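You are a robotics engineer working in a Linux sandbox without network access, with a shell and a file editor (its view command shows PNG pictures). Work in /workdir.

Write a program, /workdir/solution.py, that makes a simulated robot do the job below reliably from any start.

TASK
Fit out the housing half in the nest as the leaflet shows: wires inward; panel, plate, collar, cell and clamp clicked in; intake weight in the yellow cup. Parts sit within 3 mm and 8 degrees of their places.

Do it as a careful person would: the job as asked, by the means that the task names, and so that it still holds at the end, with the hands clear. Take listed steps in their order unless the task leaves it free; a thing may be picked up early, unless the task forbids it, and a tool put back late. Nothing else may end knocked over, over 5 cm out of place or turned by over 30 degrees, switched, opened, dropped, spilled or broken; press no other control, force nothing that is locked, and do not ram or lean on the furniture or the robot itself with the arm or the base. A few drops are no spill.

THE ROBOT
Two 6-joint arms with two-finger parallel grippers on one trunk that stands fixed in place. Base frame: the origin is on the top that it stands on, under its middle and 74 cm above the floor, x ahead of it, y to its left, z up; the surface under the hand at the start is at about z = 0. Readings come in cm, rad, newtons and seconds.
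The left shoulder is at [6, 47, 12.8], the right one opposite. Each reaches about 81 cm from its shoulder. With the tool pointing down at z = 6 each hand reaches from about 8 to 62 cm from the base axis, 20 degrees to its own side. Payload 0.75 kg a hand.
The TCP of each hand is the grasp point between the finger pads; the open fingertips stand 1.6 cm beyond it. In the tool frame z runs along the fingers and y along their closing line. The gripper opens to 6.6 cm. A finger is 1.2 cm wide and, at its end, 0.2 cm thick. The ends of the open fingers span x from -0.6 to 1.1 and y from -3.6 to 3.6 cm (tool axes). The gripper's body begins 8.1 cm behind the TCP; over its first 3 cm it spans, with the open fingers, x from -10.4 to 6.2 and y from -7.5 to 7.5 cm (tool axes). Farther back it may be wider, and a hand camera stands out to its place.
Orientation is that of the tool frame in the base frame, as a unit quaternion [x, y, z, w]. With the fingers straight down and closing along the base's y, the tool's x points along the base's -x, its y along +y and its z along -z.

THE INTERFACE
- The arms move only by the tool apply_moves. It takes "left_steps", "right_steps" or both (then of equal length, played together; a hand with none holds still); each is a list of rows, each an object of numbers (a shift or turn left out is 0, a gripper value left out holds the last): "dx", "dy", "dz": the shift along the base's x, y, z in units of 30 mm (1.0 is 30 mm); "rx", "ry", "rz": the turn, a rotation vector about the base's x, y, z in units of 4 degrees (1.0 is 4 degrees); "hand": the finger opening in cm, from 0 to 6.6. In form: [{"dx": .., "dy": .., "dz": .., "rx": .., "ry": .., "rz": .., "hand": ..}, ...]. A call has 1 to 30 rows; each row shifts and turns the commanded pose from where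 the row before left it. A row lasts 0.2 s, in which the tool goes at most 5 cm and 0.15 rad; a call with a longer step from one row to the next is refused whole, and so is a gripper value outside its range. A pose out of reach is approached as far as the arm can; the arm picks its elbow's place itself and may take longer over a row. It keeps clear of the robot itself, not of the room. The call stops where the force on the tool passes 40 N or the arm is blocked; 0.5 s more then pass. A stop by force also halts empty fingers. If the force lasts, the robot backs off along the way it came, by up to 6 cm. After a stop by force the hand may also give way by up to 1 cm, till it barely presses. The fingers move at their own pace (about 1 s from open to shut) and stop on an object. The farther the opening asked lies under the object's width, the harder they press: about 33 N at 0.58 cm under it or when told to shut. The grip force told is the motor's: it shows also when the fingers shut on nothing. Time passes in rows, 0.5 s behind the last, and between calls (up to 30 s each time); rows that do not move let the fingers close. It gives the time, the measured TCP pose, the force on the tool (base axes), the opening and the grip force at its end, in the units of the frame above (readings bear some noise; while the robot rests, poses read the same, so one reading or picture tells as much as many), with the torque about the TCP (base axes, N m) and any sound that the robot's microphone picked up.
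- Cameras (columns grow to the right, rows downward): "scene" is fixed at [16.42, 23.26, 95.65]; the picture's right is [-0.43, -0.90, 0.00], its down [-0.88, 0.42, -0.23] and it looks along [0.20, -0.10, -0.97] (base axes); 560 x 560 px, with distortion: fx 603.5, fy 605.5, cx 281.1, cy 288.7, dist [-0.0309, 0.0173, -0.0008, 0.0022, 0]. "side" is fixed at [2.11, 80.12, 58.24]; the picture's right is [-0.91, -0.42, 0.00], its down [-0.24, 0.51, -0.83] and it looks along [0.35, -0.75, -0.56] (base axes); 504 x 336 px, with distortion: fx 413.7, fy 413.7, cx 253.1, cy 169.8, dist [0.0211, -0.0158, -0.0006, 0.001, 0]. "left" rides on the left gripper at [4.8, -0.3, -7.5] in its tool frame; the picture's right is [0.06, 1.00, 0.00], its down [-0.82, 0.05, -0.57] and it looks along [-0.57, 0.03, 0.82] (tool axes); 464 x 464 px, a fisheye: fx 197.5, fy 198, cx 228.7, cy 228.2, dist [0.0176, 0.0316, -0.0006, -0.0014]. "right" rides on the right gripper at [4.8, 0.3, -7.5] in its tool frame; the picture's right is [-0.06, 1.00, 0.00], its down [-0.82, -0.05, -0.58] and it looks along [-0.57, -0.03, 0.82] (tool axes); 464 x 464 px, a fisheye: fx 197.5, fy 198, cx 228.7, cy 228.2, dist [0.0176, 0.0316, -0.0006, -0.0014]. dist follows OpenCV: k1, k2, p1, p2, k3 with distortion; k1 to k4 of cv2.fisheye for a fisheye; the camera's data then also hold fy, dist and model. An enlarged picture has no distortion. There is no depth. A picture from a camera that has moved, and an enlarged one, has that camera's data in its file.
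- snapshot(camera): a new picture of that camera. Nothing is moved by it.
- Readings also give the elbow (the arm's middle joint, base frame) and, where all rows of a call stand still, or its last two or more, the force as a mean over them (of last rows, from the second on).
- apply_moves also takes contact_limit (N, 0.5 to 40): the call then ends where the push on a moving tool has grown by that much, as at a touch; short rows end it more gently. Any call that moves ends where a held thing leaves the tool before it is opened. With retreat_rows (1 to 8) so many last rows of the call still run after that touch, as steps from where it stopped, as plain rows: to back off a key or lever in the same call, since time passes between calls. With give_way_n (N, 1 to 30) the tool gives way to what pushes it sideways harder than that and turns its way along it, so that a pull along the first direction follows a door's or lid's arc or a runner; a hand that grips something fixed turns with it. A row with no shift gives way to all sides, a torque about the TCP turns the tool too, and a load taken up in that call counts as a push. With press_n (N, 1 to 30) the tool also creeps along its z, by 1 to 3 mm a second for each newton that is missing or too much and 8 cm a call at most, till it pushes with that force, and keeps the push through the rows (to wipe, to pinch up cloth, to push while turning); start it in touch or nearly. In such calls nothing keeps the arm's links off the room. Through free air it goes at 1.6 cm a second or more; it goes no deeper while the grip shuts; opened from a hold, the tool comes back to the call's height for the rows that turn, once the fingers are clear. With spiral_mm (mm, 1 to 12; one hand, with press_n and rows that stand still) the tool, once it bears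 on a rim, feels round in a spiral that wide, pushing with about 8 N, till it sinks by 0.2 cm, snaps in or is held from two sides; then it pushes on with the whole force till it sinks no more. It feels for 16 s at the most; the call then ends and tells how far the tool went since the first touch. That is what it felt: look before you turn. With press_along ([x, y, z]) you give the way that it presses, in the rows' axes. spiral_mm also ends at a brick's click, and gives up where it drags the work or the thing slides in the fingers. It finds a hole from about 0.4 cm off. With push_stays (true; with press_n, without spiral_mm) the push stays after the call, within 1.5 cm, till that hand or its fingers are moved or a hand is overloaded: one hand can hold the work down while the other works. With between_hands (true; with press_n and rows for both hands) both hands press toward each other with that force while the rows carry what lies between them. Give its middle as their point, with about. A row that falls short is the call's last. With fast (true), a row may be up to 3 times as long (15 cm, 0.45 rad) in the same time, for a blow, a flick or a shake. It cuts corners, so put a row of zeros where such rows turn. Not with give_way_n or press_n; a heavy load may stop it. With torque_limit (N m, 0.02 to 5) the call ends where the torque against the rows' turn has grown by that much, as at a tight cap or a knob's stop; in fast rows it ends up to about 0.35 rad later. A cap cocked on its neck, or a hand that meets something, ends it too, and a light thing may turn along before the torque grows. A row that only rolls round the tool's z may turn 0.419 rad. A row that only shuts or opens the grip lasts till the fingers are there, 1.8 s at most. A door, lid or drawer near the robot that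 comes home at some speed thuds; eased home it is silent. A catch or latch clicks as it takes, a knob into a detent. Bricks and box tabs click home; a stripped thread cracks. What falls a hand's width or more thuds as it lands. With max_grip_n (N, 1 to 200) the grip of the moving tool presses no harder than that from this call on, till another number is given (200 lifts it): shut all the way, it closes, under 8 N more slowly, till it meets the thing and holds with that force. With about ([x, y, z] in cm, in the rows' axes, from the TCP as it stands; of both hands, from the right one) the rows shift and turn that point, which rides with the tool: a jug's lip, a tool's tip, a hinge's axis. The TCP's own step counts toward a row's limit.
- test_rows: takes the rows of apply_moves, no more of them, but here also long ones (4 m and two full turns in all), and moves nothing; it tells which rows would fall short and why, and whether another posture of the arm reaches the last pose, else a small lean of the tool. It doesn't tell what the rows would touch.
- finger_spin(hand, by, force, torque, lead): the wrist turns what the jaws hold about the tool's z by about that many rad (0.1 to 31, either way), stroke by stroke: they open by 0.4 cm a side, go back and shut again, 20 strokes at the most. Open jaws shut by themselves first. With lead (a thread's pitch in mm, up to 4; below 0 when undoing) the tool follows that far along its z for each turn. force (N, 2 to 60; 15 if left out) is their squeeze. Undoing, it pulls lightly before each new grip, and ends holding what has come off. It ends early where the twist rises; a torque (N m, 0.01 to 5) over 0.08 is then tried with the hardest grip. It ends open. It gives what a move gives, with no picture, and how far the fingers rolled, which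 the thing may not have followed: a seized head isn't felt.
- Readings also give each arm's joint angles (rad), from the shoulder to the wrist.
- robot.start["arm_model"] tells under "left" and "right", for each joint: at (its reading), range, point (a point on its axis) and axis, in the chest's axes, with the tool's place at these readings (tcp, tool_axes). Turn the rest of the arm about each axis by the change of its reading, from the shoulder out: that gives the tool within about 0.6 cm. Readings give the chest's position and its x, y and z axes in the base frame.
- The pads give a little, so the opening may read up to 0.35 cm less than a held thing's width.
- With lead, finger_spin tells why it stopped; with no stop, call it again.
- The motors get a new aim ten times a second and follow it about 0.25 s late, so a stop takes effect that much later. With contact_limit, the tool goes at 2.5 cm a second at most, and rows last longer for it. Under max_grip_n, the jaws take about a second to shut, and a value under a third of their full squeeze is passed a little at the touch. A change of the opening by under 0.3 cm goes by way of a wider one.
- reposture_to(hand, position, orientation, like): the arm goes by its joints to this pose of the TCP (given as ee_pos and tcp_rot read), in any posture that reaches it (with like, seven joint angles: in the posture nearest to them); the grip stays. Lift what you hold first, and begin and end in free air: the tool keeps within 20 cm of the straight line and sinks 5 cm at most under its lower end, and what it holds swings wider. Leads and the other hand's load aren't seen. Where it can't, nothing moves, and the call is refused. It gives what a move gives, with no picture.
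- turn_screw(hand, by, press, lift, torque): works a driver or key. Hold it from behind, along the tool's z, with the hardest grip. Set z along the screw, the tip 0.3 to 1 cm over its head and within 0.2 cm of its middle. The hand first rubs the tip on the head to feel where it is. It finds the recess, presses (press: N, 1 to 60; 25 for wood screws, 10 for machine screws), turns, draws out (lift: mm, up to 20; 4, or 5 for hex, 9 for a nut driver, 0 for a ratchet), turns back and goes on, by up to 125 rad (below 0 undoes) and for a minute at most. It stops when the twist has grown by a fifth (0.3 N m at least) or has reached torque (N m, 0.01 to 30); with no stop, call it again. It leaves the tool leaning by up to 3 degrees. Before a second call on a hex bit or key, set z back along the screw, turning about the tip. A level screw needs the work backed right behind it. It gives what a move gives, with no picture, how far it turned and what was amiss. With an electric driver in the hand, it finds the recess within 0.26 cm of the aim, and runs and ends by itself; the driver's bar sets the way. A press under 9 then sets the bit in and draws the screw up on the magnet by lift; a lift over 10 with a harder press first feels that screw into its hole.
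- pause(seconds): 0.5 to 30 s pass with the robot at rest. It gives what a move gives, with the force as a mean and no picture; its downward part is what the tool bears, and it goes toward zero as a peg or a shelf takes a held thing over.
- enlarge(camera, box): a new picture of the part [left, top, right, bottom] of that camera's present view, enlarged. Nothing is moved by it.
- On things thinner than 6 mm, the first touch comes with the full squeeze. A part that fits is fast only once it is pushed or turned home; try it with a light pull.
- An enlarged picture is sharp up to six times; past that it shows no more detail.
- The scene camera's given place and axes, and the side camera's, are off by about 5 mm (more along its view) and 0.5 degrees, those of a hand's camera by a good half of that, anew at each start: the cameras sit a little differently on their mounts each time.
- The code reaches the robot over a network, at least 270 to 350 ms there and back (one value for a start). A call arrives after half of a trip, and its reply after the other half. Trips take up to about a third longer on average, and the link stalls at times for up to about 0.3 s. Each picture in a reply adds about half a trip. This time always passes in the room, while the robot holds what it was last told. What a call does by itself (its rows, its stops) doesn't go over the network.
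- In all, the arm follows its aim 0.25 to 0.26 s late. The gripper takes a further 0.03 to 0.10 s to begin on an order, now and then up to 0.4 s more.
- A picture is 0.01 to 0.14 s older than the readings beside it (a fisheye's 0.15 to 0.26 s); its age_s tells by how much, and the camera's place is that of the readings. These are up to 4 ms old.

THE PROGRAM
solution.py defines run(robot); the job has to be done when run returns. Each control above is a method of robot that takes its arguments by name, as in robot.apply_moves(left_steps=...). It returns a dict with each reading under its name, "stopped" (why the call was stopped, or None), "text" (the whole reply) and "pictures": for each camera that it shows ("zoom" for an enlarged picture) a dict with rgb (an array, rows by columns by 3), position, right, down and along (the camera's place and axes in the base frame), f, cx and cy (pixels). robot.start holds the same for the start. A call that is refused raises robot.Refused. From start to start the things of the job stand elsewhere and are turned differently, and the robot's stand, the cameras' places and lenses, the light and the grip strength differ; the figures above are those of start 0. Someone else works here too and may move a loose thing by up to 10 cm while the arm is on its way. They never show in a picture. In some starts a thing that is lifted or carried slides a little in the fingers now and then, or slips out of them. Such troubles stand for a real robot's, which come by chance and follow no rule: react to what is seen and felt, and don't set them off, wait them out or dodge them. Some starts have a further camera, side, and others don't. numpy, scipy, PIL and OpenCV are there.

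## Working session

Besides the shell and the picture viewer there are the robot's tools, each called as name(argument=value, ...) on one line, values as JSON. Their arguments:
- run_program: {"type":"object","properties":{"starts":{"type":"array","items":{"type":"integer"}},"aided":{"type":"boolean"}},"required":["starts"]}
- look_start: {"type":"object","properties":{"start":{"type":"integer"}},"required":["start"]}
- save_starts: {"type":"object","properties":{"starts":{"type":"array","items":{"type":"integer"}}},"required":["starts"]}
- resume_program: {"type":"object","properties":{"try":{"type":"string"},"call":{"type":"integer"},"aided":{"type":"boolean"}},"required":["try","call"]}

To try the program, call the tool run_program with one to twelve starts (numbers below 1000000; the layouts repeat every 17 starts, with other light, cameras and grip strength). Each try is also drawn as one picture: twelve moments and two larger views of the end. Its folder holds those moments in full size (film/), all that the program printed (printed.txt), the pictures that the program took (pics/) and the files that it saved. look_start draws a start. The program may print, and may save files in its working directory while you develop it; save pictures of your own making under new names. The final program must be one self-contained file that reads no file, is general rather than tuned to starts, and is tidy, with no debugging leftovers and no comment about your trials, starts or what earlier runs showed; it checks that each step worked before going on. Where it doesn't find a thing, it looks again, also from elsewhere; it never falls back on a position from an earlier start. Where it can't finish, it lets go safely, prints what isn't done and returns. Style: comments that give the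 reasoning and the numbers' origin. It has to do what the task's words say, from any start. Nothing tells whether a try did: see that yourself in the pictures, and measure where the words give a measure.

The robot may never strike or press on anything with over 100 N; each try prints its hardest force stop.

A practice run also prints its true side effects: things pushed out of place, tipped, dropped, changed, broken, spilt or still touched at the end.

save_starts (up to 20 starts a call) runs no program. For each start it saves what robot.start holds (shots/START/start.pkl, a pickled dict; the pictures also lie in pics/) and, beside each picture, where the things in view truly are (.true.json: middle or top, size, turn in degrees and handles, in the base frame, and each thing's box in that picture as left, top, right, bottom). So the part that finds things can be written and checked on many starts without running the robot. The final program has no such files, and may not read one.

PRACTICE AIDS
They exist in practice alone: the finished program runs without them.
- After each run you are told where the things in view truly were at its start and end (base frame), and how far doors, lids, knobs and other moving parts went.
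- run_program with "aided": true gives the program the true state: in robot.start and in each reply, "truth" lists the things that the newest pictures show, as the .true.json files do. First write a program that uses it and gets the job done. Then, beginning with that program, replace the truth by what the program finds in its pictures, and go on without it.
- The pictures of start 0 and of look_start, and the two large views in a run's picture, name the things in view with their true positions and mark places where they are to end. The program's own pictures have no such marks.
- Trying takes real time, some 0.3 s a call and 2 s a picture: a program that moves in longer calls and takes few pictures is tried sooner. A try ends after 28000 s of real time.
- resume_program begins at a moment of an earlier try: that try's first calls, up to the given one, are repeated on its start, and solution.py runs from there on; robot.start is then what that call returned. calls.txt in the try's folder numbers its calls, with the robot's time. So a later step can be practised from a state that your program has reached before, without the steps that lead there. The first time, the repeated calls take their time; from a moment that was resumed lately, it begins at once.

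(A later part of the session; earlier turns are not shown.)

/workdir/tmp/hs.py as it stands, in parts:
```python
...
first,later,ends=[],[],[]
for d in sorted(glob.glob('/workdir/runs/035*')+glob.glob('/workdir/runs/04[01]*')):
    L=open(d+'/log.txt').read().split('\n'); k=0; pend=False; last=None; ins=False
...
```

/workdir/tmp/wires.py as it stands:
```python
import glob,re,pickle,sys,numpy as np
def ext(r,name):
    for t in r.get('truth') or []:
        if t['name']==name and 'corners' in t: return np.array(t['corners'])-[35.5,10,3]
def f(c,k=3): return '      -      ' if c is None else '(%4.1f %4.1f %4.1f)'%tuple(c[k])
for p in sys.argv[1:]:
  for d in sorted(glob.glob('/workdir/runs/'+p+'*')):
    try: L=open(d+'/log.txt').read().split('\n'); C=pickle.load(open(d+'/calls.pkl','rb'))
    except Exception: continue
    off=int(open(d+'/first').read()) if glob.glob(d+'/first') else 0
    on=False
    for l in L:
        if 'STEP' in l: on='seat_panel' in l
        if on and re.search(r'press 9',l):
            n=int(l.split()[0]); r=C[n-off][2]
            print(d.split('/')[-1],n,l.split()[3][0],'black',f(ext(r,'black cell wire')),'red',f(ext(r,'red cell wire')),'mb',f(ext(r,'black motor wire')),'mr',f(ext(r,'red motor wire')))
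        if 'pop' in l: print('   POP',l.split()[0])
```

run_program(starts=[212,213,214,215,216,217,218,219,220,221,222,223], aided=true)

```text
start 212: the program ran to its end; ended at 608 s after 230 calls; force stops 0; side effects: none; picture: runs/044_start212/film.png
truly, at the start (base frame, cm): bare housing half middle [32.3, 34.7, 0.8], turned -85.0 degrees; leaded pump middle [46.7, 9.7, 3.0], turned -90.0 degrees; piped intake weight middle [40.7, -3.6, 1.7], turned 90.0 degrees; leaded switch panel middle [46.7, 19.4, 3.0], turned -90.0 degrees; leaded lamp plate middle [46.7, 0.5, 3.0], turned -90.0 degrees; leaded battery cell middle [41.7, 13.8, 2.5], turned -180.0 degrees; piped bottle collar middle [44.3, 4.2, 3.0], turned -90.0 degrees; pump clamp middle [13.1, 20.0, 1.3], turned -76.0 degrees; short intake tube middle [41.2, 1.4, 2.0]; crank case middle [35.5, -13.5, 3.6], turned -90.0 degrees; diaphragm holder middle [27.0, -16.5, 0.7], turned -90.0 degrees; short feed tube middle [46.9, 5.0, 3.3]; large motor middle [44.0, -13.5, 3.2], turned -90.0 degrees; black cell wire middle [43.6, 11.7, 1.7]; red cell wire middle [43.4, 12.2, 1.7]; wobble plate middle [37.0, -21.5, 0.9], turned -90.0 degrees
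truly, at the end (base frame, cm): bare housing half middle [29.7, 9.9, 2.0], turned -90.0 degrees; leaded pump middle [35.7, 9.7, 3.0], turned -90.0 degrees; piped intake weight middle [29.5, -3.7, 1.7], turned 88.0 degrees; leaded switch panel middle [35.6, 19.3, 3.0], turned -90.0 degrees; leaded lamp plate middle [35.7, 0.4, 3.0], turned -90.0 degrees; leaded battery cell middle [25.7, 18.1, 2.6], turned -90.0 degrees; piped bottle collar middle [33.3, 4.2, 3.0], turned -88.0 degrees; pump clamp middle [35.7, 11.3, 3.4], turned -89.0 degrees; diaphragm holder middle [27.0, -16.5, 0.7], turned -90.0 degrees; wobble plate middle [37.0, -21.5, 0.9], turned -90.0 degrees; crank case middle [35.5, -13.5, 3.6], turned -90.0 degrees; brass cam middle [45.0, -21.5, 0.6], turned -90.0 degrees; large motor middle [44.0, -13.5, 3.2], turned -90.0 degrees; short intake tube middle [30.2, 1.4, 2.0]
faults []
Done.

start 213: the program ran to its end; ended at 1182 s after 468 calls; force stops 0; side effects: none; picture: runs/044_start213/film.png
truly, at the start (base frame, cm): bare housing half middle [37.7, 33.3, 0.8], turned -93.0 degrees; leaded pump middle [46.7, 9.7, 3.0], turned -90.0 degrees; piped intake weight middle [40.7, -3.6, 1.7], turned 90.0 degrees; leaded switch panel middle [46.7, 19.4, 3.0], turned -90.0 degrees; leaded lamp plate middle [46.7, 0.5, 3.0], turned -90.0 degrees; leaded battery cell middle [41.7, 13.8, 2.5], turned -180.0 degrees; piped bottle collar middle [44.3, 4.2, 3.0], turned -90.0 degrees; pump clamp middle [14.8, 17.6, 1.3], turned -59.0 degrees; crank case middle [35.5, -13.5, 3.6], turned -90.0 degrees; large motor middle [44.0, -13.5, 3.2], turned -90.0 degrees; diaphragm holder middle [27.0, -16.5, 0.7], turned -90.0 degrees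; short intake tube middle [41.2, 1.4, 2.0]; wobble plate middle [37.0, -21.5, 0.9], turned -90.0 degrees; brass cam middle [45.0, -21.5, 0.6], turned -90.0 degrees; short feed tube middle [46.9, 5.0, 3.3]; black motor wire middle [48.7, 16.5, 2.2]
truly, at the end (base frame, cm): bare housing half middle [29.5, 10.1, 2.0], turned -90.0 degrees; leaded pump middle [35.4, 9.8, 3.0], turned -90.0 degrees; piped intake weight middle [29.6, -3.6, 1.7], turned 91.0 degrees; leaded switch panel middle [35.4, 19.5, 3.0], turned -89.0 degrees; leaded lamp plate middle [35.4, 0.6, 3.0], turned -89.0 degrees; leaded battery cell middle [25.5, 18.3, 2.5], turned -90.0 degrees; piped bottle collar middle [33.0, 4.3, 3.0], turned -88.0 degrees; pump clamp middle [35.4, 11.4, 3.4], turned -90.0 degrees; diaphragm holder middle [27.0, -16.5, 0.7], turned -90.0 degrees; wobble plate middle [37.0, -21.5, 0.9], turned -90.0 degrees; crank case middle [35.5, -13.5, 3.6], turned -90.0 degrees; brass cam middle [45.0, -21.5, 0.6], turned -90.0 degrees; valve plate middle [44.5, -43.5, 0.6], turned -90.0 degrees; large motor middle [44.0, -13.5, 3.2], turned -90.0 degrees; short intake tube middle [30.0, 1.5, 2.0]
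seat_cell: stopped in row 17 (left hand): the held thing left the tool; the commanded pose is now the measured one
seat_cell: stopped in row 4 (left hand): the held thing left the tool; the commanded pose is now the measured one
seat_cell: the cell is not in sight
seat_collar: stopped in row 6 (right hand): the held thing left the tool; the commanded pose is now the measured one
seat_plate: stopped in row 10 (left hand): the held thing left the tool; the commanded pose is now the measured one
faults ['housing']
faults []
Done.

start 214: the program ran to its end; ended at 618 s after 239 calls; force stops 0; side effects: none; picture: runs/044_start214/film.png
truly, at the start (base frame, cm): bare housing half middle [33.0, 37.4, 0.8], turned -97.0 degrees; leaded pump middle [46.7, 9.7, 3.0], turned -90.0 degrees; piped intake weight middle [40.7, -3.6, 1.7], turned 90.0 degrees; leaded switch panel middle [46.7, 19.4, 3.0], turned -90.0 degrees; leaded lamp plate middle [46.7, 0.5, 3.0], turned -90.0 degrees; leaded battery cell middle [41.7, 13.8, 2.5], turned -180.0 degrees; piped bottle collar middle [44.3, 4.2, 3.0], turned -90.0 degrees; pump clamp middle [26.7, 31.9, 1.3], turned -99.0 degrees; crank case middle [35.5, -13.5, 3.6], turned -90.0 degrees; large motor middle [44.0, -13.5, 3.2], turned -90.0 degrees; short intake tube middle [41.2, 1.4, 2.0]; diaphragm holder middle [27.0, -16.5, 0.7], turned -90.0 degrees; wobble plate middle [37.0, -21.5, 0.9], turned -90.0 degrees; short feed tube middle [46.9, 5.0, 3.3]; brass cam middle [45.0, -21.5, 0.6], turned -90.0 degrees; black cell wire middle [43.6, 11.7, 1.7]
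truly, at the end (base frame, cm): bare housing half middle [29.5, 9.9, 2.0], turned -90.0 degrees; leaded pump middle [35.5, 9.7, 3.0], turned -89.0 degrees; piped intake weight middle [29.4, -3.8, 1.7], turned 89.0 degrees; leaded switch panel middle [35.4, 19.3, 3.0], turned -89.0 degrees; leaded lamp plate middle [35.5, 0.4, 3.0], turned -89.0 degrees; leaded battery cell middle [25.5, 18.1, 2.6], turned -89.0 degrees; piped bottle collar middle [33.1, 4.1, 3.0], turned -89.0 degrees; pump clamp middle [35.5, 11.2, 3.4], turned -89.0 degrees; diaphragm holder middle [27.0, -16.5, 0.7], turned -90.0 degrees; wobble plate middle [37.0, -21.5, 0.9], turned -90.0 degrees; crank case middle [35.5, -13.5, 3.6], turned -90.0 degrees; brass cam middle [45.0, -21.5, 0.6], turned -90.0 degrees; large motor middle [44.0, -13.5, 3.2], turned -90.0 degrees; valve plate middle [44.5, -43.5, 0.6], turned -90.0 degrees; pump head middle [44.5, -52.5, 1.2], turned -90.0 degrees; short intake tube middle [30.0, 1.3, 2.0]
faults ['housing']
faults ['weight']
faults []
Done.

start 215: the program ran to its end; ended at 678 s after 270 calls; force stops 0; side effects: none; picture: runs/044_start215/film.png
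truly, at the start (base frame, cm): bare housing half middle [26.6, 36.6, 0.8], turned -98.0 degrees; leaded pump middle [46.7, 9.7, 3.0], turned -90.0 degrees; piped intake weight middle [40.7, -3.6, 1.7], turned 90.0 degrees; leaded switch panel middle [46.7, 19.4, 3.0], turned -90.0 degrees; leaded lamp plate middle [46.7, 0.5, 3.0], turned -90.0 degrees; leaded battery cell middle [41.7, 13.8, 2.5], turned -180.0 degrees; piped bottle collar middle [44.3, 4.2, 3.0], turned -90.0 degrees; pump clamp middle [20.4, 32.5, 1.3], turned -112.0 degrees; crank case middle [35.5, -13.5, 3.6], turned -90.0 degrees; diaphragm holder middle [27.0, -16.5, 0.7], turned -90.0 degrees; short intake tube middle [41.2, 1.4, 2.0]; large motor middle [44.0, -13.5, 3.2], turned -90.0 degrees; wobble plate middle [37.0, -21.5, 0.9], turned -90.0 degrees; red cell wire middle [43.4, 12.2, 1.7]; black cell wire middle [43.6, 11.7, 1.7]; short feed tube middle [46.9, 5.0, 3.3]
truly, at the end (base frame, cm): bare housing half middle [29.5, 9.9, 2.0], turned -90.0 degrees; leaded pump middle [35.5, 9.7, 3.0], turned -90.0 degrees; piped intake weight middle [29.7, -3.8, 1.7], turned 91.0 degrees; leaded switch panel middle [35.4, 19.3, 3.0], turned -89.0 degrees; leaded lamp plate middle [35.5, 0.4, 3.0], turned -88.0 degrees; leaded battery cell middle [25.5, 18.1, 2.5], turned -89.0 degrees; piped bottle collar middle [33.1, 4.1, 3.0], turned -88.0 degrees; pump clamp middle [35.5, 11.3, 3.4], turned -89.0 degrees; diaphragm holder middle [27.0, -16.5, 0.7], turned -90.0 degrees; wobble plate middle [37.0, -21.5, 0.9], turned -90.0 degrees; crank case middle [35.5, -13.5, 3.6], turned -90.0 degrees; brass cam middle [45.0, -21.5, 0.6], turned -90.0 degrees; valve plate middle [44.5, -43.5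, 0.6], turned -90.0 degrees; large motor middle [44.0, -13.5, 3.2], turned -90.0 degrees; pump head middle [44.5, -52.5, 1.2], turned -90.0 degrees; short intake tube middle [30.1, 1.3, 2.0]
seat_collar: stopped in row 2 (right hand): the held thing left the tool; the commanded pose is now the measured one
faults ['housing']
faults []
Done.

start 216: the program ran to its end; ended at 557 s after 215 calls; force stops 0; side effects: none; picture: runs/044_start216/film.png
truly, at the start (base frame, cm): bare housing half middle [40.9, 35.4, 0.8], turned -66.0 degrees; leaded pump middle [46.7, 9.7, 3.0], turned -90.0 degrees; piped intake weight middle [40.7, -3.6, 1.7], turned 90.0 degrees; leaded switch panel middle [46.7, 19.4, 3.0], turned -90.0 degrees; leaded lamp plate middle [46.7, 0.5, 3.0], turned -90.0 degrees; leaded battery cell middle [41.7, 13.8, 2.5], turned -180.0 degrees; piped bottle collar middle [44.3, 4.2, 3.0], turned -90.0 degrees; pump clamp middle [14.6, 17.2, 1.3], turned -116.0 degrees; crank case middle [35.5, -13.5, 3.6], turned -90.0 degrees; short intake tube middle [41.2, 1.4, 2.0]; large motor middle [44.0, -13.5, 3.2], turned -90.0 degrees; diaphragm holder middle [27.0, -16.5, 0.7], turned -90.0 degrees; short feed tube middle [46.9, 5.0, 3.3]; wobble plate middle [37.0, -21.5, 0.9], turned -90.0 degrees; black motor wire middle [48.7, 16.5, 2.2]; brass cam middle [45.0, -21.5, 0.6], turned -90.0 degrees
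truly, at the end (base frame, cm): bare housing half middle [29.5, 10.1, 2.0], turned -90.0 degrees; leaded pump middle [35.4, 9.8, 3.0], turned -90.0 degrees; piped intake weight middle [29.5, -3.6, 1.7], turned 91.0 degrees; leaded switch panel middle [35.5, 19.4, 3.0], turned -90.0 degrees; leaded lamp plate middle [35.3, 0.5, 3.0], turned -90.0 degrees; leaded battery cell middle [25.6, 18.3, 2.6], turned -90.0 degrees; piped bottle collar middle [32.9, 4.3, 3.0], turned -90.0 degrees; pump clamp middle [35.4, 11.4, 3.4], turned -90.0 degrees; diaphragm holder middle [27.0, -16.5, 0.7], turned -90.0 degrees; wobble plate middle [37.0, -21.5, 0.9], turned -90.0 degrees; crank case middle [35.5, -13.5, 3.6], turned -90.0 degrees; brass cam middle [45.0, -21.5, 0.6], turned -90.0 degrees; valve plate middle [44.5, -43.5, 0.6], turned -90.0 degrees; large motor middle [44.0, -13.5, 3.2], turned -90.0 degrees; pump head middle [44.5, -52.5, 1.2], turned -90.0 degrees; short intake tube middle [30.0, 1.5, 2.0]
seat_clamp: the clamp is not where it should be
faults []
Done.

start 217: the program ran to its end; ended at 505 s after 198 calls; force stops 0; side effects: none; picture: runs/044_start217/film.png
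truly, at the start (base frame, cm): bare housing half middle [36.8, 34.8, 0.8], turned -73.0 degrees; leaded pump middle [46.7, 9.7, 3.0], turned -90.0 degrees; piped intake weight middle [40.7, -3.6, 1.7], turned 90.0 degrees; leaded switch panel middle [46.7, 19.4, 3.0], turned -90.0 degrees; leaded lamp plate middle [46.7, 0.5, 3.0], turned -90.0 degrees; leaded battery cell middle [41.7, 13.8, 2.5], turned -180.0 degrees; piped bottle collar middle [44.3, 4.2, 3.0], turned -90.0 degrees; pump clamp middle [19.9, 29.7, 1.3], turned -108.0 degrees; crank case middle [35.5, -13.5, 3.6], turned -90.0 degrees; large motor middle [44.0, -13.5, 3.2], turned -90.0 degrees; short intake tube middle [41.2, 1.4, 2.0]; diaphragm holder middle [27.0, -16.5, 0.7], turned -90.0 degrees; wobble plate middle [37.0, -21.5, 0.9], turned -90.0 degrees; short feed tube middle [46.9, 5.0, 3.3]; brass cam middle [45.0, -21.5, 0.6], turned -90.0 degrees; black cell wire middle [43.6, 11.7, 1.7]
truly, at the end (base frame, cm): bare housing half middle [29.6, 9.9, 2.0], turned -89.0 degrees; leaded pump middle [35.5, 9.7, 3.0], turned -89.0 degrees; piped intake weight middle [29.6, -3.7, 1.7], turned 90.0 degrees; leaded switch panel middle [35.4, 19.3, 3.0], turned -89.0 degrees; leaded lamp plate middle [35.6, 0.4, 3.0], turned -90.0 degrees; leaded battery cell middle [25.5, 18.1, 2.6], turned -89.0 degrees; piped bottle collar middle [33.1, 4.1, 3.0], turned -90.0 degrees; pump clamp middle [35.5, 11.3, 3.4], turned -89.0 degrees; diaphragm holder middle [27.0, -16.5, 0.7], turned -90.0 degrees; wobble plate middle [37.0, -21.5, 0.9], turned -90.0 degrees; crank case middle [35.5, -13.5, 3.6], turned -90.0 degrees; brass cam middle [45.0, -21.5, 0.6], turned -90.0 degrees; large motor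 middle [44.0, -13.5, 3.2], turned -90.0 degrees
seat_housing: the housing is not where it should be
faults []
Done.

start 218: the program ran to its end; ended at 871 s after 270 calls; force stops 0; side effects: none; picture: runs/044_start218/film.png
truly, at the start (base frame, cm): bare housing half middle [29.0, 38.4, 0.8], turned -103.0 degrees; leaded pump middle [46.7, 9.7, 3.0], turned -90.0 degrees; piped intake weight middle [40.7, -3.6, 1.7], turned 90.0 degrees; leaded switch panel middle [46.7, 19.4, 3.0], turned -90.0 degrees; leaded lamp plate middle [46.7, 0.5, 3.0], turned -90.0 degrees; leaded battery cell middle [41.7, 13.8, 2.5], turned -180.0 degrees; piped bottle collar middle [44.3, 4.2, 3.0], turned -90.0 degrees; pump clamp middle [23.8, 33.2, 1.3], turned -104.0 degrees; short intake tube middle [41.2, 1.4, 2.0]; crank case middle [35.5, -13.5, 3.6], turned -90.0 degrees; large motor middle [44.0, -13.5, 3.2], turned -90.0 degrees; short feed tube middle [46.9, 5.0, 3.3]; diaphragm holder middle [27.0, -16.5, 0.7], turned -90.0 degrees; wobble plate middle [37.0, -21.5, 0.9], turned -90.0 degrees; black cell wire middle [43.6, 11.7, 1.7]; red cell wire middle [43.4, 12.2, 1.7]
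truly, at the end (base frame, cm): bare housing half middle [22.8, 16.9, 2.1], turned -109.0 degrees; leaded pump middle [37.4, 12.6, 2.2], turned -49.0 degrees; piped intake weight middle [43.8, -1.0, 1.9], turned 144.0 degrees; leaded switch panel middle [41.5, 18.9, 2.2], turned 87.0 degrees; leaded lamp plate middle [46.8, 0.8, 3.0], turned -90.0 degrees; leaded battery cell middle [34.0, 25.3, 0.7], turned -114.0 degrees; piped bottle collar middle [39.9, 6.6, 3.0], turned -39.0 degrees; pump clamp middle [23.4, 32.4, 0.8], turned 90.0 degrees; diaphragm holder middle [27.0, -16.5, 0.7], turned -90.0 degrees; wobble plate middle [37.0, -21.5, 0.9], turned -90.0 degrees; crank case middle [35.5, -13.5, 3.6], turned -90.0 degrees; brass cam middle [45.0, -21.5, 0.6], turned -90.0 degrees; valve plate middle [44.5, -43.5, 0.6], turned -90.0 degrees; large motor middle [44.0, -13.5, 3.2], turned -90.0 degrees; pump head middle [44.5, -52.5, 1.2], turned -90.0 degrees
seat_housing: stopped in row 15 (left hand): the held thing left the tool; the commanded pose is now the measured one
seat_housing: the housing is not where it should be
seat_housing: stopped in row 1 (left hand): the held thing left the tool; the commanded pose is now the measured one
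seat_housing: the left hand has met something
seat_housing: the left hand has met something
seat_housing: the left hand has met something
seat_housing: the left hand has met something
seat_housing: the left hand has met something
seat_housing: the left hand has met something
seat_housing: the left hand has met something
Not done: cell, collar, pump, clamp, weight, panel, plate

start 219: the program ran to its end; ended at 707 s after 275 calls; force stops 0; side effects: none; picture: runs/044_start219/film.png
truly, at the start (base frame, cm): bare housing half middle [37.8, 35.0, 0.8], turned -70.0 degrees; leaded pump middle [46.7, 9.7, 3.0], turned -90.0 degrees; piped intake weight middle [40.7, -3.6, 1.7], turned 90.0 degrees; leaded switch panel middle [46.7, 19.4, 3.0], turned -90.0 degrees; leaded lamp plate middle [46.7, 0.5, 3.0], turned -90.0 degrees; leaded battery cell middle [41.7, 13.8, 2.5], turned -180.0 degrees; piped bottle collar middle [44.3, 4.2, 3.0], turned -90.0 degrees; pump clamp middle [16.0, 30.5, 1.3], turned -87.0 degrees; crank case middle [35.5, -13.5, 3.6], turned -90.0 degrees; short intake tube middle [41.2, 1.4, 2.0]; large motor middle [44.0, -13.5, 3.2], turned -90.0 degrees; diaphragm holder middle [27.0, -16.5, 0.7], turned -90.0 degrees; short feed tube middle [46.9, 5.0, 3.3]; wobble plate middle [37.0, -21.5, 0.9], turned -90.0 degrees; brass cam middle [45.0, -21.5, 0.6], turned -90.0 degrees; black cell wire middle [43.6, 11.7, 1.7]
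truly, at the end (base frame, cm): bare housing half middle [29.6, 9.9, 2.0], turned -90.0 degrees; leaded pump middle [35.6, 9.7, 3.0], turned -89.0 degrees; piped intake weight middle [29.6, -3.8, 1.7], turned 90.0 degrees; leaded switch panel middle [35.5, 19.3, 3.0], turned -89.0 degrees; leaded lamp plate middle [35.6, 0.4, 3.0], turned -89.0 degrees; leaded battery cell middle [25.6, 18.1, 2.5], turned -89.0 degrees; piped bottle collar middle [33.2, 4.1, 3.0], turned -88.0 degrees; pump clamp middle [35.5, 11.2, 3.4], turned -89.0 degrees; diaphragm holder middle [27.0, -16.5, 0.7], turned -90.0 degrees; wobble plate middle [37.0, -21.5, 0.9], turned -90.0 degrees; crank case middle [35.5, -13.5, 3.6], turned -90.0 degrees; brass cam middle [45.0, -21.5, 0.6], turned -90.0 degrees; valve plate middle [44.5, -43.5, 0.6], turned -90.0 degrees; large motor middle [44.0, -13.5, 3.2], turned -90.0 degrees; pump head middle [44.5, -52.5, 1.2], turned -90.0 degrees; short intake tube middle [30.2, 1.3, 2.0]
faults ['housing']
faults ['weight']
faults []
Done.

start 220: the program ran to its end; ended at 751 s after 278 calls; force stops 0; side effects: none; picture: runs/044_start220/film.png
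truly, at the start (base frame, cm): bare housing half middle [39.5, 35.4, 0.8], turned -109.0 degrees; leaded pump middle [46.7, 9.7, 3.0], turned -90.0 degrees; piped intake weight middle [40.7, -3.6, 1.7], turned 90.0 degrees; leaded switch panel middle [46.7, 19.4, 3.0], turned -90.0 degrees; leaded lamp plate middle [46.7, 0.5, 3.0], turned -90.0 degrees; leaded battery cell middle [41.7, 13.8, 2.5], turned -180.0 degrees; piped bottle collar middle [44.3, 4.2, 3.0], turned -90.0 degrees; pump clamp middle [23.4, 32.5, 1.3], turned -86.0 degrees; short intake tube middle [41.2, 1.4, 2.0]; crank case middle [35.5, -13.5, 3.6], turned -90.0 degrees; large motor middle [44.0, -13.5, 3.2], turned -90.0 degrees; short feed tube middle [46.9, 5.0, 3.3]; diaphragm holder middle [27.0, -16.5, 0.7], turned -90.0 degrees; wobble plate middle [37.0, -21.5, 0.9], turned -90.0 degrees; black cell wire middle [43.6, 11.7, 1.7]; red cell wire middle [43.4, 12.2, 1.7]
truly, at the end (base frame, cm): bare housing half middle [29.5, 9.9, 2.0], turned -90.0 degrees; leaded pump middle [35.5, 9.7, 3.0], turned -89.0 degrees; piped intake weight middle [29.5, -3.8, 1.7], turned 90.0 degrees; leaded switch panel middle [35.4, 19.3, 3.0], turned -89.0 degrees; leaded lamp plate middle [35.6, 0.4, 3.0], turned -89.0 degrees; leaded battery cell middle [25.5, 18.1, 2.5], turned -89.0 degrees; piped bottle collar middle [33.1, 4.1, 3.0], turned -89.0 degrees; pump clamp middle [35.5, 11.2, 3.4], turned -89.0 degrees; diaphragm holder middle [27.0, -16.5, 0.7], turned -90.0 degrees; wobble plate middle [37.0, -21.5, 0.9], turned -90.0 degrees; crank case middle [35.5, -13.5, 3.6], turned -90.0 degrees; brass cam middle [45.0, -21.5, 0.6], turned -90.0 degrees; large motor middle [44.0, -13.5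, 3.2], turned -90.0 degrees; short intake tube middle [30.1, 1.3, 2.0]
faults ['housing', 'weight']
faults []
Done.

start 221: the program ran to its end; ended at 994 s after 403 calls; force stops 0; side effects: none; picture: runs/044_start221/film.png
truly, at the start (base frame, cm): bare housing half middle [39.2, 32.5, 0.8], turned -82.0 degrees; leaded pump middle [46.7, 9.7, 3.0], turned -90.0 degrees; piped intake weight middle [40.7, -3.6, 1.7], turned 90.0 degrees; leaded switch panel middle [46.7, 19.4, 3.0], turned -90.0 degrees; leaded lamp plate middle [46.7, 0.5, 3.0], turned -90.0 degrees; leaded battery cell middle [41.7, 13.8, 2.5], turned -180.0 degrees; piped bottle collar middle [44.3, 4.2, 3.0], turned -90.0 degrees; pump clamp middle [19.4, 30.8, 1.3], turned -78.0 degrees; crank case middle [35.5, -13.5, 3.6], turned -90.0 degrees; large motor middle [44.0, -13.5, 3.2], turned -90.0 degrees; diaphragm holder middle [27.0, -16.5, 0.7], turned -90.0 degrees; wobble plate middle [37.0, -21.5, 0.9], turned -90.0 degrees; short intake tube middle [41.2, 1.4, 2.0]; brass cam middle [45.0, -21.5, 0.6], turned -90.0 degrees; short feed tube middle [46.9, 5.0, 3.3]; black cell wire middle [43.6, 11.7, 1.7]
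truly, at the end (base frame, cm): bare housing half middle [29.6, 10.1, 2.0], turned -90.0 degrees; leaded pump middle [35.6, 9.8, 3.0], turned -90.0 degrees; piped intake weight middle [29.7, -3.7, 1.7], turned 90.0 degrees; leaded switch panel middle [35.6, 19.4, 3.0], turned -90.0 degrees; leaded lamp plate middle [35.6, 0.5, 3.0], turned -90.0 degrees; leaded battery cell middle [25.7, 18.3, 2.6], turned -90.0 degrees; piped bottle collar middle [33.2, 4.3, 3.0], turned -89.0 degrees; pump clamp middle [35.6, 11.4, 3.4], turned -90.0 degrees; diaphragm holder middle [27.0, -16.5, 0.7], turned -90.0 degrees; wobble plate middle [37.0, -21.5, 0.9], turned -90.0 degrees; crank case middle [35.5, -13.5, 3.6], turned -90.0 degrees; brass cam middle [45.0, -21.5, 0.6], turned -90.0 degrees; large motor middle [44.0, -13.5, 3.2], turned -90.0 degrees; pump head middle [44.5, -52.5, 1.2], turned -90.0 degrees; short intake tube middle [30.2, 1.4, 2.0]
seat_collar: stopped in row 7 (left hand): the held thing left the tool; the commanded pose is now the measured one
seat_collar: stopped in row 1 (right hand): the held thing left the tool; the commanded pose is now the measured one
faults []
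Done.

start 222: the program ran to its end; ended at 666 s after 249 calls; force stops 0; side effects: none; picture: runs/044_start222/film.png
truly, at the start (base frame, cm): bare housing half middle [28.1, 35.5, 0.8], turned -84.0 degrees; leaded pump middle [46.7, 9.7, 3.0], turned -90.0 degrees; piped intake weight middle [40.7, -3.6, 1.7], turned 90.0 degrees; leaded switch panel middle [46.7, 19.4, 3.0], turned -90.0 degrees; leaded lamp plate middle [46.7, 0.5, 3.0], turned -90.0 degrees; leaded battery cell middle [41.7, 13.8, 2.5], turned -180.0 degrees; piped bottle collar middle [44.3, 4.2, 3.0], turned -90.0 degrees; pump clamp middle [26.8, 30.6, 1.3], turned -67.0 degrees; red cell wire middle [43.4, 12.2, 1.7]; black cell wire middle [43.6, 11.7, 1.7]; black motor wire middle [48.7, 16.5, 2.2]; red motor wire middle [49.8, 16.6, 2.0]; crank case middle [35.5, -13.5, 3.6], turned -90.0 degrees; short intake tube middle [41.2, 1.4, 2.0]; diaphragm holder middle [27.0, -16.5, 0.7], turned -90.0 degrees; large motor middle [44.0, -13.5, 3.2], turned -90.0 degrees
truly, at the end (base frame, cm): bare housing half middle [29.5, 10.0, 2.0], turned -90.0 degrees; leaded pump middle [35.4, 9.8, 3.0], turned -90.0 degrees; piped intake weight middle [29.5, -3.7, 1.7], turned 91.0 degrees; leaded switch panel middle [35.4, 19.4, 3.0], turned -89.0 degrees; leaded lamp plate middle [35.5, 0.5, 3.0], turned -89.0 degrees; leaded battery cell middle [25.5, 18.2, 2.5], turned -89.0 degrees; piped bottle collar middle [33.0, 4.2, 3.0], turned -89.0 degrees; pump clamp middle [35.4, 11.3, 3.4], turned -90.0 degrees; diaphragm holder middle [27.0, -16.5, 0.7], turned -90.0 degrees; wobble plate middle [37.0, -21.5, 0.9], turned -90.0 degrees; crank case middle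 [35.5, -13.5, 3.6], turned -90.0 degrees; brass cam middle [45.0, -21.5, 0.6], turned -90.0 degrees; large motor middle [44.0, -13.5, 3.2], turned -90.0 degrees; short intake tube middle [30.0, 1.4, 2.0]
faults ['housing']
faults []
Done.

start 223: the program ran to its end; ended at 471 s after 185 calls; force stops 0; side effects: none; picture: runs/044_start223/film.png
truly, at the start (base frame, cm): bare housing half middle [40.2, 36.0, 0.8], turned -92.0 degrees; leaded pump middle [46.7, 9.7, 3.0], turned -90.0 degrees; piped intake weight middle [40.7, -3.6, 1.7], turned 90.0 degrees; leaded switch panel middle [46.7, 19.4, 3.0], turned -90.0 degrees; leaded lamp plate middle [46.7, 0.5, 3.0], turned -90.0 degrees; leaded battery cell middle [41.7, 13.8, 2.5], turned -180.0 degrees; piped bottle collar middle [44.3, 4.2, 3.0], turned -90.0 degrees; pump clamp middle [25.4, 33.0, 1.3], turned -85.0 degrees; crank case middle [35.5, -13.5, 3.6], turned -90.0 degrees; large motor middle [44.0, -13.5, 3.2], turned -90.0 degrees; short intake tube middle [41.2, 1.4, 2.0]; diaphragm holder middle [27.0, -16.5, 0.7], turned -90.0 degrees; wobble plate middle [37.0, -21.5, 0.9], turned -90.0 degrees; short feed tube middle [46.9, 5.0, 3.3]; black cell wire middle [43.6, 11.7, 1.7]; red cell wire middle [43.4, 12.2, 1.7]
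truly, at the end (base frame, cm): bare housing half middle [29.5, 10.1, 2.0], turned -91.0 degrees; leaded pump middle [35.4, 9.8, 3.0], turned -90.0 degrees; piped intake weight middle [29.5, -3.6, 1.7], turned 91.0 degrees; leaded switch panel middle [35.5, 19.4, 3.0], turned -91.0 degrees; leaded lamp plate middle [35.3, 0.6, 3.0], turned -89.0 degrees; leaded battery cell middle [25.6, 18.4, 2.5], turned -90.0 degrees; piped bottle collar middle [32.9, 4.3, 3.0], turned -90.0 degrees; pump clamp middle [35.4, 11.4, 3.4], turned -90.0 degrees; diaphragm holder middle [27.0, -16.5, 0.7], turned -90.0 degrees; wobble plate middle [37.0, -21.5, 0.9], turned -90.0 degrees; crank case middle [35.5, -13.5, 3.6], turned -90.0 degrees; brass cam middle [45.0, -21.5, 0.6], turned -90.0 degrees; valve plate middle [44.5, -43.5, 0.6], turned -90.0 degrees; large motor middle [44.0, -13.5, 3.2], turned -90.0 degrees; short intake tube middle [30.0, 1.5, 2.0]
faults []
Done.
```

```bash
cd /workdir; cat LL; grep -n -E "STEP|PRINT" runs/044_start218/log.txt | cut -c1-150; sed -i "s#glob.glob('/workdir/runs/035\*')+glob.glob('/workdir/runs/04\[01\]\*')#glob.glob('/workdir/runs/'+__import__('sys').argv[1]+'*')#" tmp/hs.py; python3 tmp/hs.py 044; python3 tmp/wires.py 044
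```

```text
#!/bin/bash
# LL run from to : compact log
d=$(ls -d /workdir/runs/$1 2>/dev/null || ls -d /workdir/runs/$1* | head -1)
/workdir/L $2 $d | awk -v n=${3:-9999} '$1<=n' | grep -v " v1 housing" | sed 's/ | nest \([0-9.]*\)\/.*/ n\1/; s/housing \([0-9.]*\)\/[0-9]* \[\([-0-9.]* [-0-9.]*\) [-0-9.]* [-0-9.]* [-0-9.]* \([-0-9.]*\)\] |/h\1[\2 \3]/; s/; the commanded pose.*//' | cut -c1-140
1:  0 STEP begin
14: 19 STEP seat_housing
37: 28 PRINT seat_housing: stopped in row 15 (left hand): the held thing left the tool; the commanded pose is now the measured one
75: 62 STEP seat_cell
103: 79 STEP seat_housing
113: 80 PRINT seat_housing: the housing is not where it should be
149:100 PRINT seat_housing: stopped in row 1 (left hand): the held thing left the tool; the commanded pose is now the measured one
183:125 PRINT seat_housing: the left hand has met something
216:148 PRINT seat_housing: the left hand has met something
248:171 PRINT seat_housing: the left hand has met something
287:194 PRINT seat_housing: the left hand has met something
326:217 PRINT seat_housing: the left hand has met something
358:241 PRINT seat_housing: the left hand has met something
390:265 PRINT seat_housing: the left hand has met something
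391:265 STEP finish
392:267 PRINT Not done: cell, collar, pump, clamp, weight, panel, plate
044_start212 survey 0.20 -0.03 0.29 worst 0.25 | plate est 0.25 true [ 0.2 -9.6] cell est y 8.12 true [-9.8  8.1] pump [ 0.2 -0.3]
044_start213 survey 0.17 -0.01 -1.26 worst 0.41 | plate est -0.04 true [ 0.  -9.6] cell est y 8.41 true [-9.6  8.4] pump [ 0.2 -0.3]
044_start213 survey -0.04 0.11 -0.00 worst 0.12 | plate est -0.04 true [-0.1 -9.4] cell est y 8.31 true [-10.    8.3] pump [-0.1 -0.2]
044_start214 survey 0.03 -0.01 -1.17 worst 0.28 | plate est -0.16 true [-0.2 -9.6] cell est y 8.39 true [-9.7  8.4] pump [ 0.  -0.3]
044_start214 survey -0.00 -0.05 0.26 worst 0.10 | plate est 0.04 true [ 0.  -9.6] cell est y 8.11 true [-10.    8.1] pump [ 0.  -0.3]
044_start214 survey -0.00 -0.05 0.27 worst 0.10 | plate est 0.04 true [ 0.  -9.6] cell est y 8.10 true [-10.    8.1] pump [ 0.  -0.3]
044_start215 survey -0.11 0.08 -1.43 worst 0.36 | plate est -0.35 true [-0.4 -9.5] cell est y 8.53 true [-9.8  8.5] pump [-0.1 -0.2]
044_start215 survey -0.02 -0.02 0.19 worst 0.07 | plate est 0.01 true [ 0.  -9.6] cell est y 8.15 true [-10.    8.1] pump [ 0.  -0.3]
044_start216 survey -0.08 0.04 -0.34 worst 0.14 | plate est -0.14 true [-0.2 -9.5] cell est y 8.30 true [-9.9  8.3] pump [-0.1 -0.2]
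044_start217 survey 0.01 -0.03 0.63 worst 0.16 | plate est 0.11 true [ 0.1 -9.6] cell est y 8.06 true [-10.    8.1] pump [ 0.  -0.3]
044_start219 survey 0.17 -0.03 -0.75 worst 0.30 | plate est 0.05 true [ 0.  -9.6] cell est y 8.30 true [-9.6  8.3] pump [ 0.2 -0.2]
044_start219 survey 0.07 -0.05 0.45 worst 0.15 | plate est 0.14 true [ 0.1 -9.6] cell est y 8.07 true [-9.9  8.1] pump [ 0.1 -0.3]
044_start219 survey 0.07 -0.05 0.46 worst 0.15 | plate est 0.15 true [ 0.1 -9.6] cell est y 8.07 true [-9.9  8.1] pump [ 0.1 -0.3]
044_start220 survey 0.43 0.03 1.49 worst 0.68 | plate est 0.68 true [ 0.3 -9.6] cell est y 7.97 true [-10.    7.9] pump [ 0.1 -0.3]
044_start220 survey 0.03 -0.02 0.43 worst 0.10 | plate est 0.10 true [ 0.1 -9.6] cell est y 8.11 true [-10.    8.1] pump [ 0.  -0.3]
044_start221 survey 0.08 0.07 0.00 worst 0.11 | plate est 0.08 true [ 0.1 -9.5] cell est y 8.27 true [-9.8  8.3] pump [ 0.1 -0.2]
044_start222 survey -0.14 0.07 -1.08 worst 0.33 | plate est -0.32 true [-0.3 -9.5] cell est y 8.46 true [-9.9  8.5] pump [-0.1 -0.2]
044_start222 survey -0.06 0.03 0.20 worst 0.10 | plate est -0.03 true [ 0.  -9.5] cell est y 8.20 true [-10.    8.2] pump [-0.1 -0.2]
044_start223 survey -0.07 0.08 -0.55 worst 0.18 | plate est -0.16 true [-0.2 -9.4] cell est y 8.38 true [-9.9  8.4] pump [-0.1 -0.2]
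first 12 median [0.07 0.06 0.32 0.16] sd [0.05 0.05 0.21 0.06] [0.02 0.04 0.13 0.14 0.15 0.16 0.16 0.19 0.2  0.21 0.21 0.24]
later 8 median [-0.01  0.    0.12  0.07] sd [0.04 0.05 0.2  0.04] [0.04 0.04 0.05 0.06 0.09 0.12 0.12 0.17]
044_start212 196 T black (-7.2  7.9 -0.2) red (-7.2  8.4 -0.2) mb ( 0.1  9.0  0.8) mr ( 0.5  9.0  0.8)
044_start213 387 T black (-7.0  8.0 -0.3) red (-7.0  8.5 -0.3) mb ( 0.2  8.9  0.8) mr ( 0.7  8.9  0.8)
044_start214 156 T black ( 2.1  8.5  0.0) red (-7.3  8.6 -0.2) mb ( 0.0  9.0  0.8) mr ( 0.4  9.0  0.8)
044_start215 213 T black (-7.3  8.1 -0.3) red (-7.3  8.6 -0.3) mb (-0.1  9.0  0.8) mr ( 0.4  9.0  0.8)
044_start216 180 T black (-7.4  8.1 -0.2) red (-7.4  8.6 -0.2) mb (-0.1  9.1  0.8) mr ( 0.3  9.1  0.8)
044_start217 162 T black (-7.4  8.0 -0.2) red (-7.4  8.5 -0.2) mb (-0.1  9.0  0.8) mr ( 0.4  9.0  0.8)
   POP 82
044_start219 178 T black (-7.3  8.0 -0.2) red (-7.3  8.5 -0.2) mb ( 0.0  9.0  0.8) mr ( 0.5  9.0  0.8)
044_start220 189 T black (-7.3  8.1 -0.2) red (-7.3  8.6 -0.2) mb ( 0.0  9.0  0.8) mr ( 0.4  9.0  0.8)
044_start221 370 T black (-7.3  8.0  0.1) red (-7.3  8.5  0.1) mb ( 0.0  9.0  0.8) mr ( 0.4  9.0  0.8)
044_start222 187 T black (-7.3  8.1 -0.3) red (-7.3  8.6 -0.3) mb (-0.1  9.1  0.8) mr ( 0.4  9.1  0.8)
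044_start223 152 T black (-7.3  8.1 -0.3) red (-7.3  8.6 -0.2) mb (-0.1  9.1  0.8) mr ( 0.4  9.1  0.8)
```

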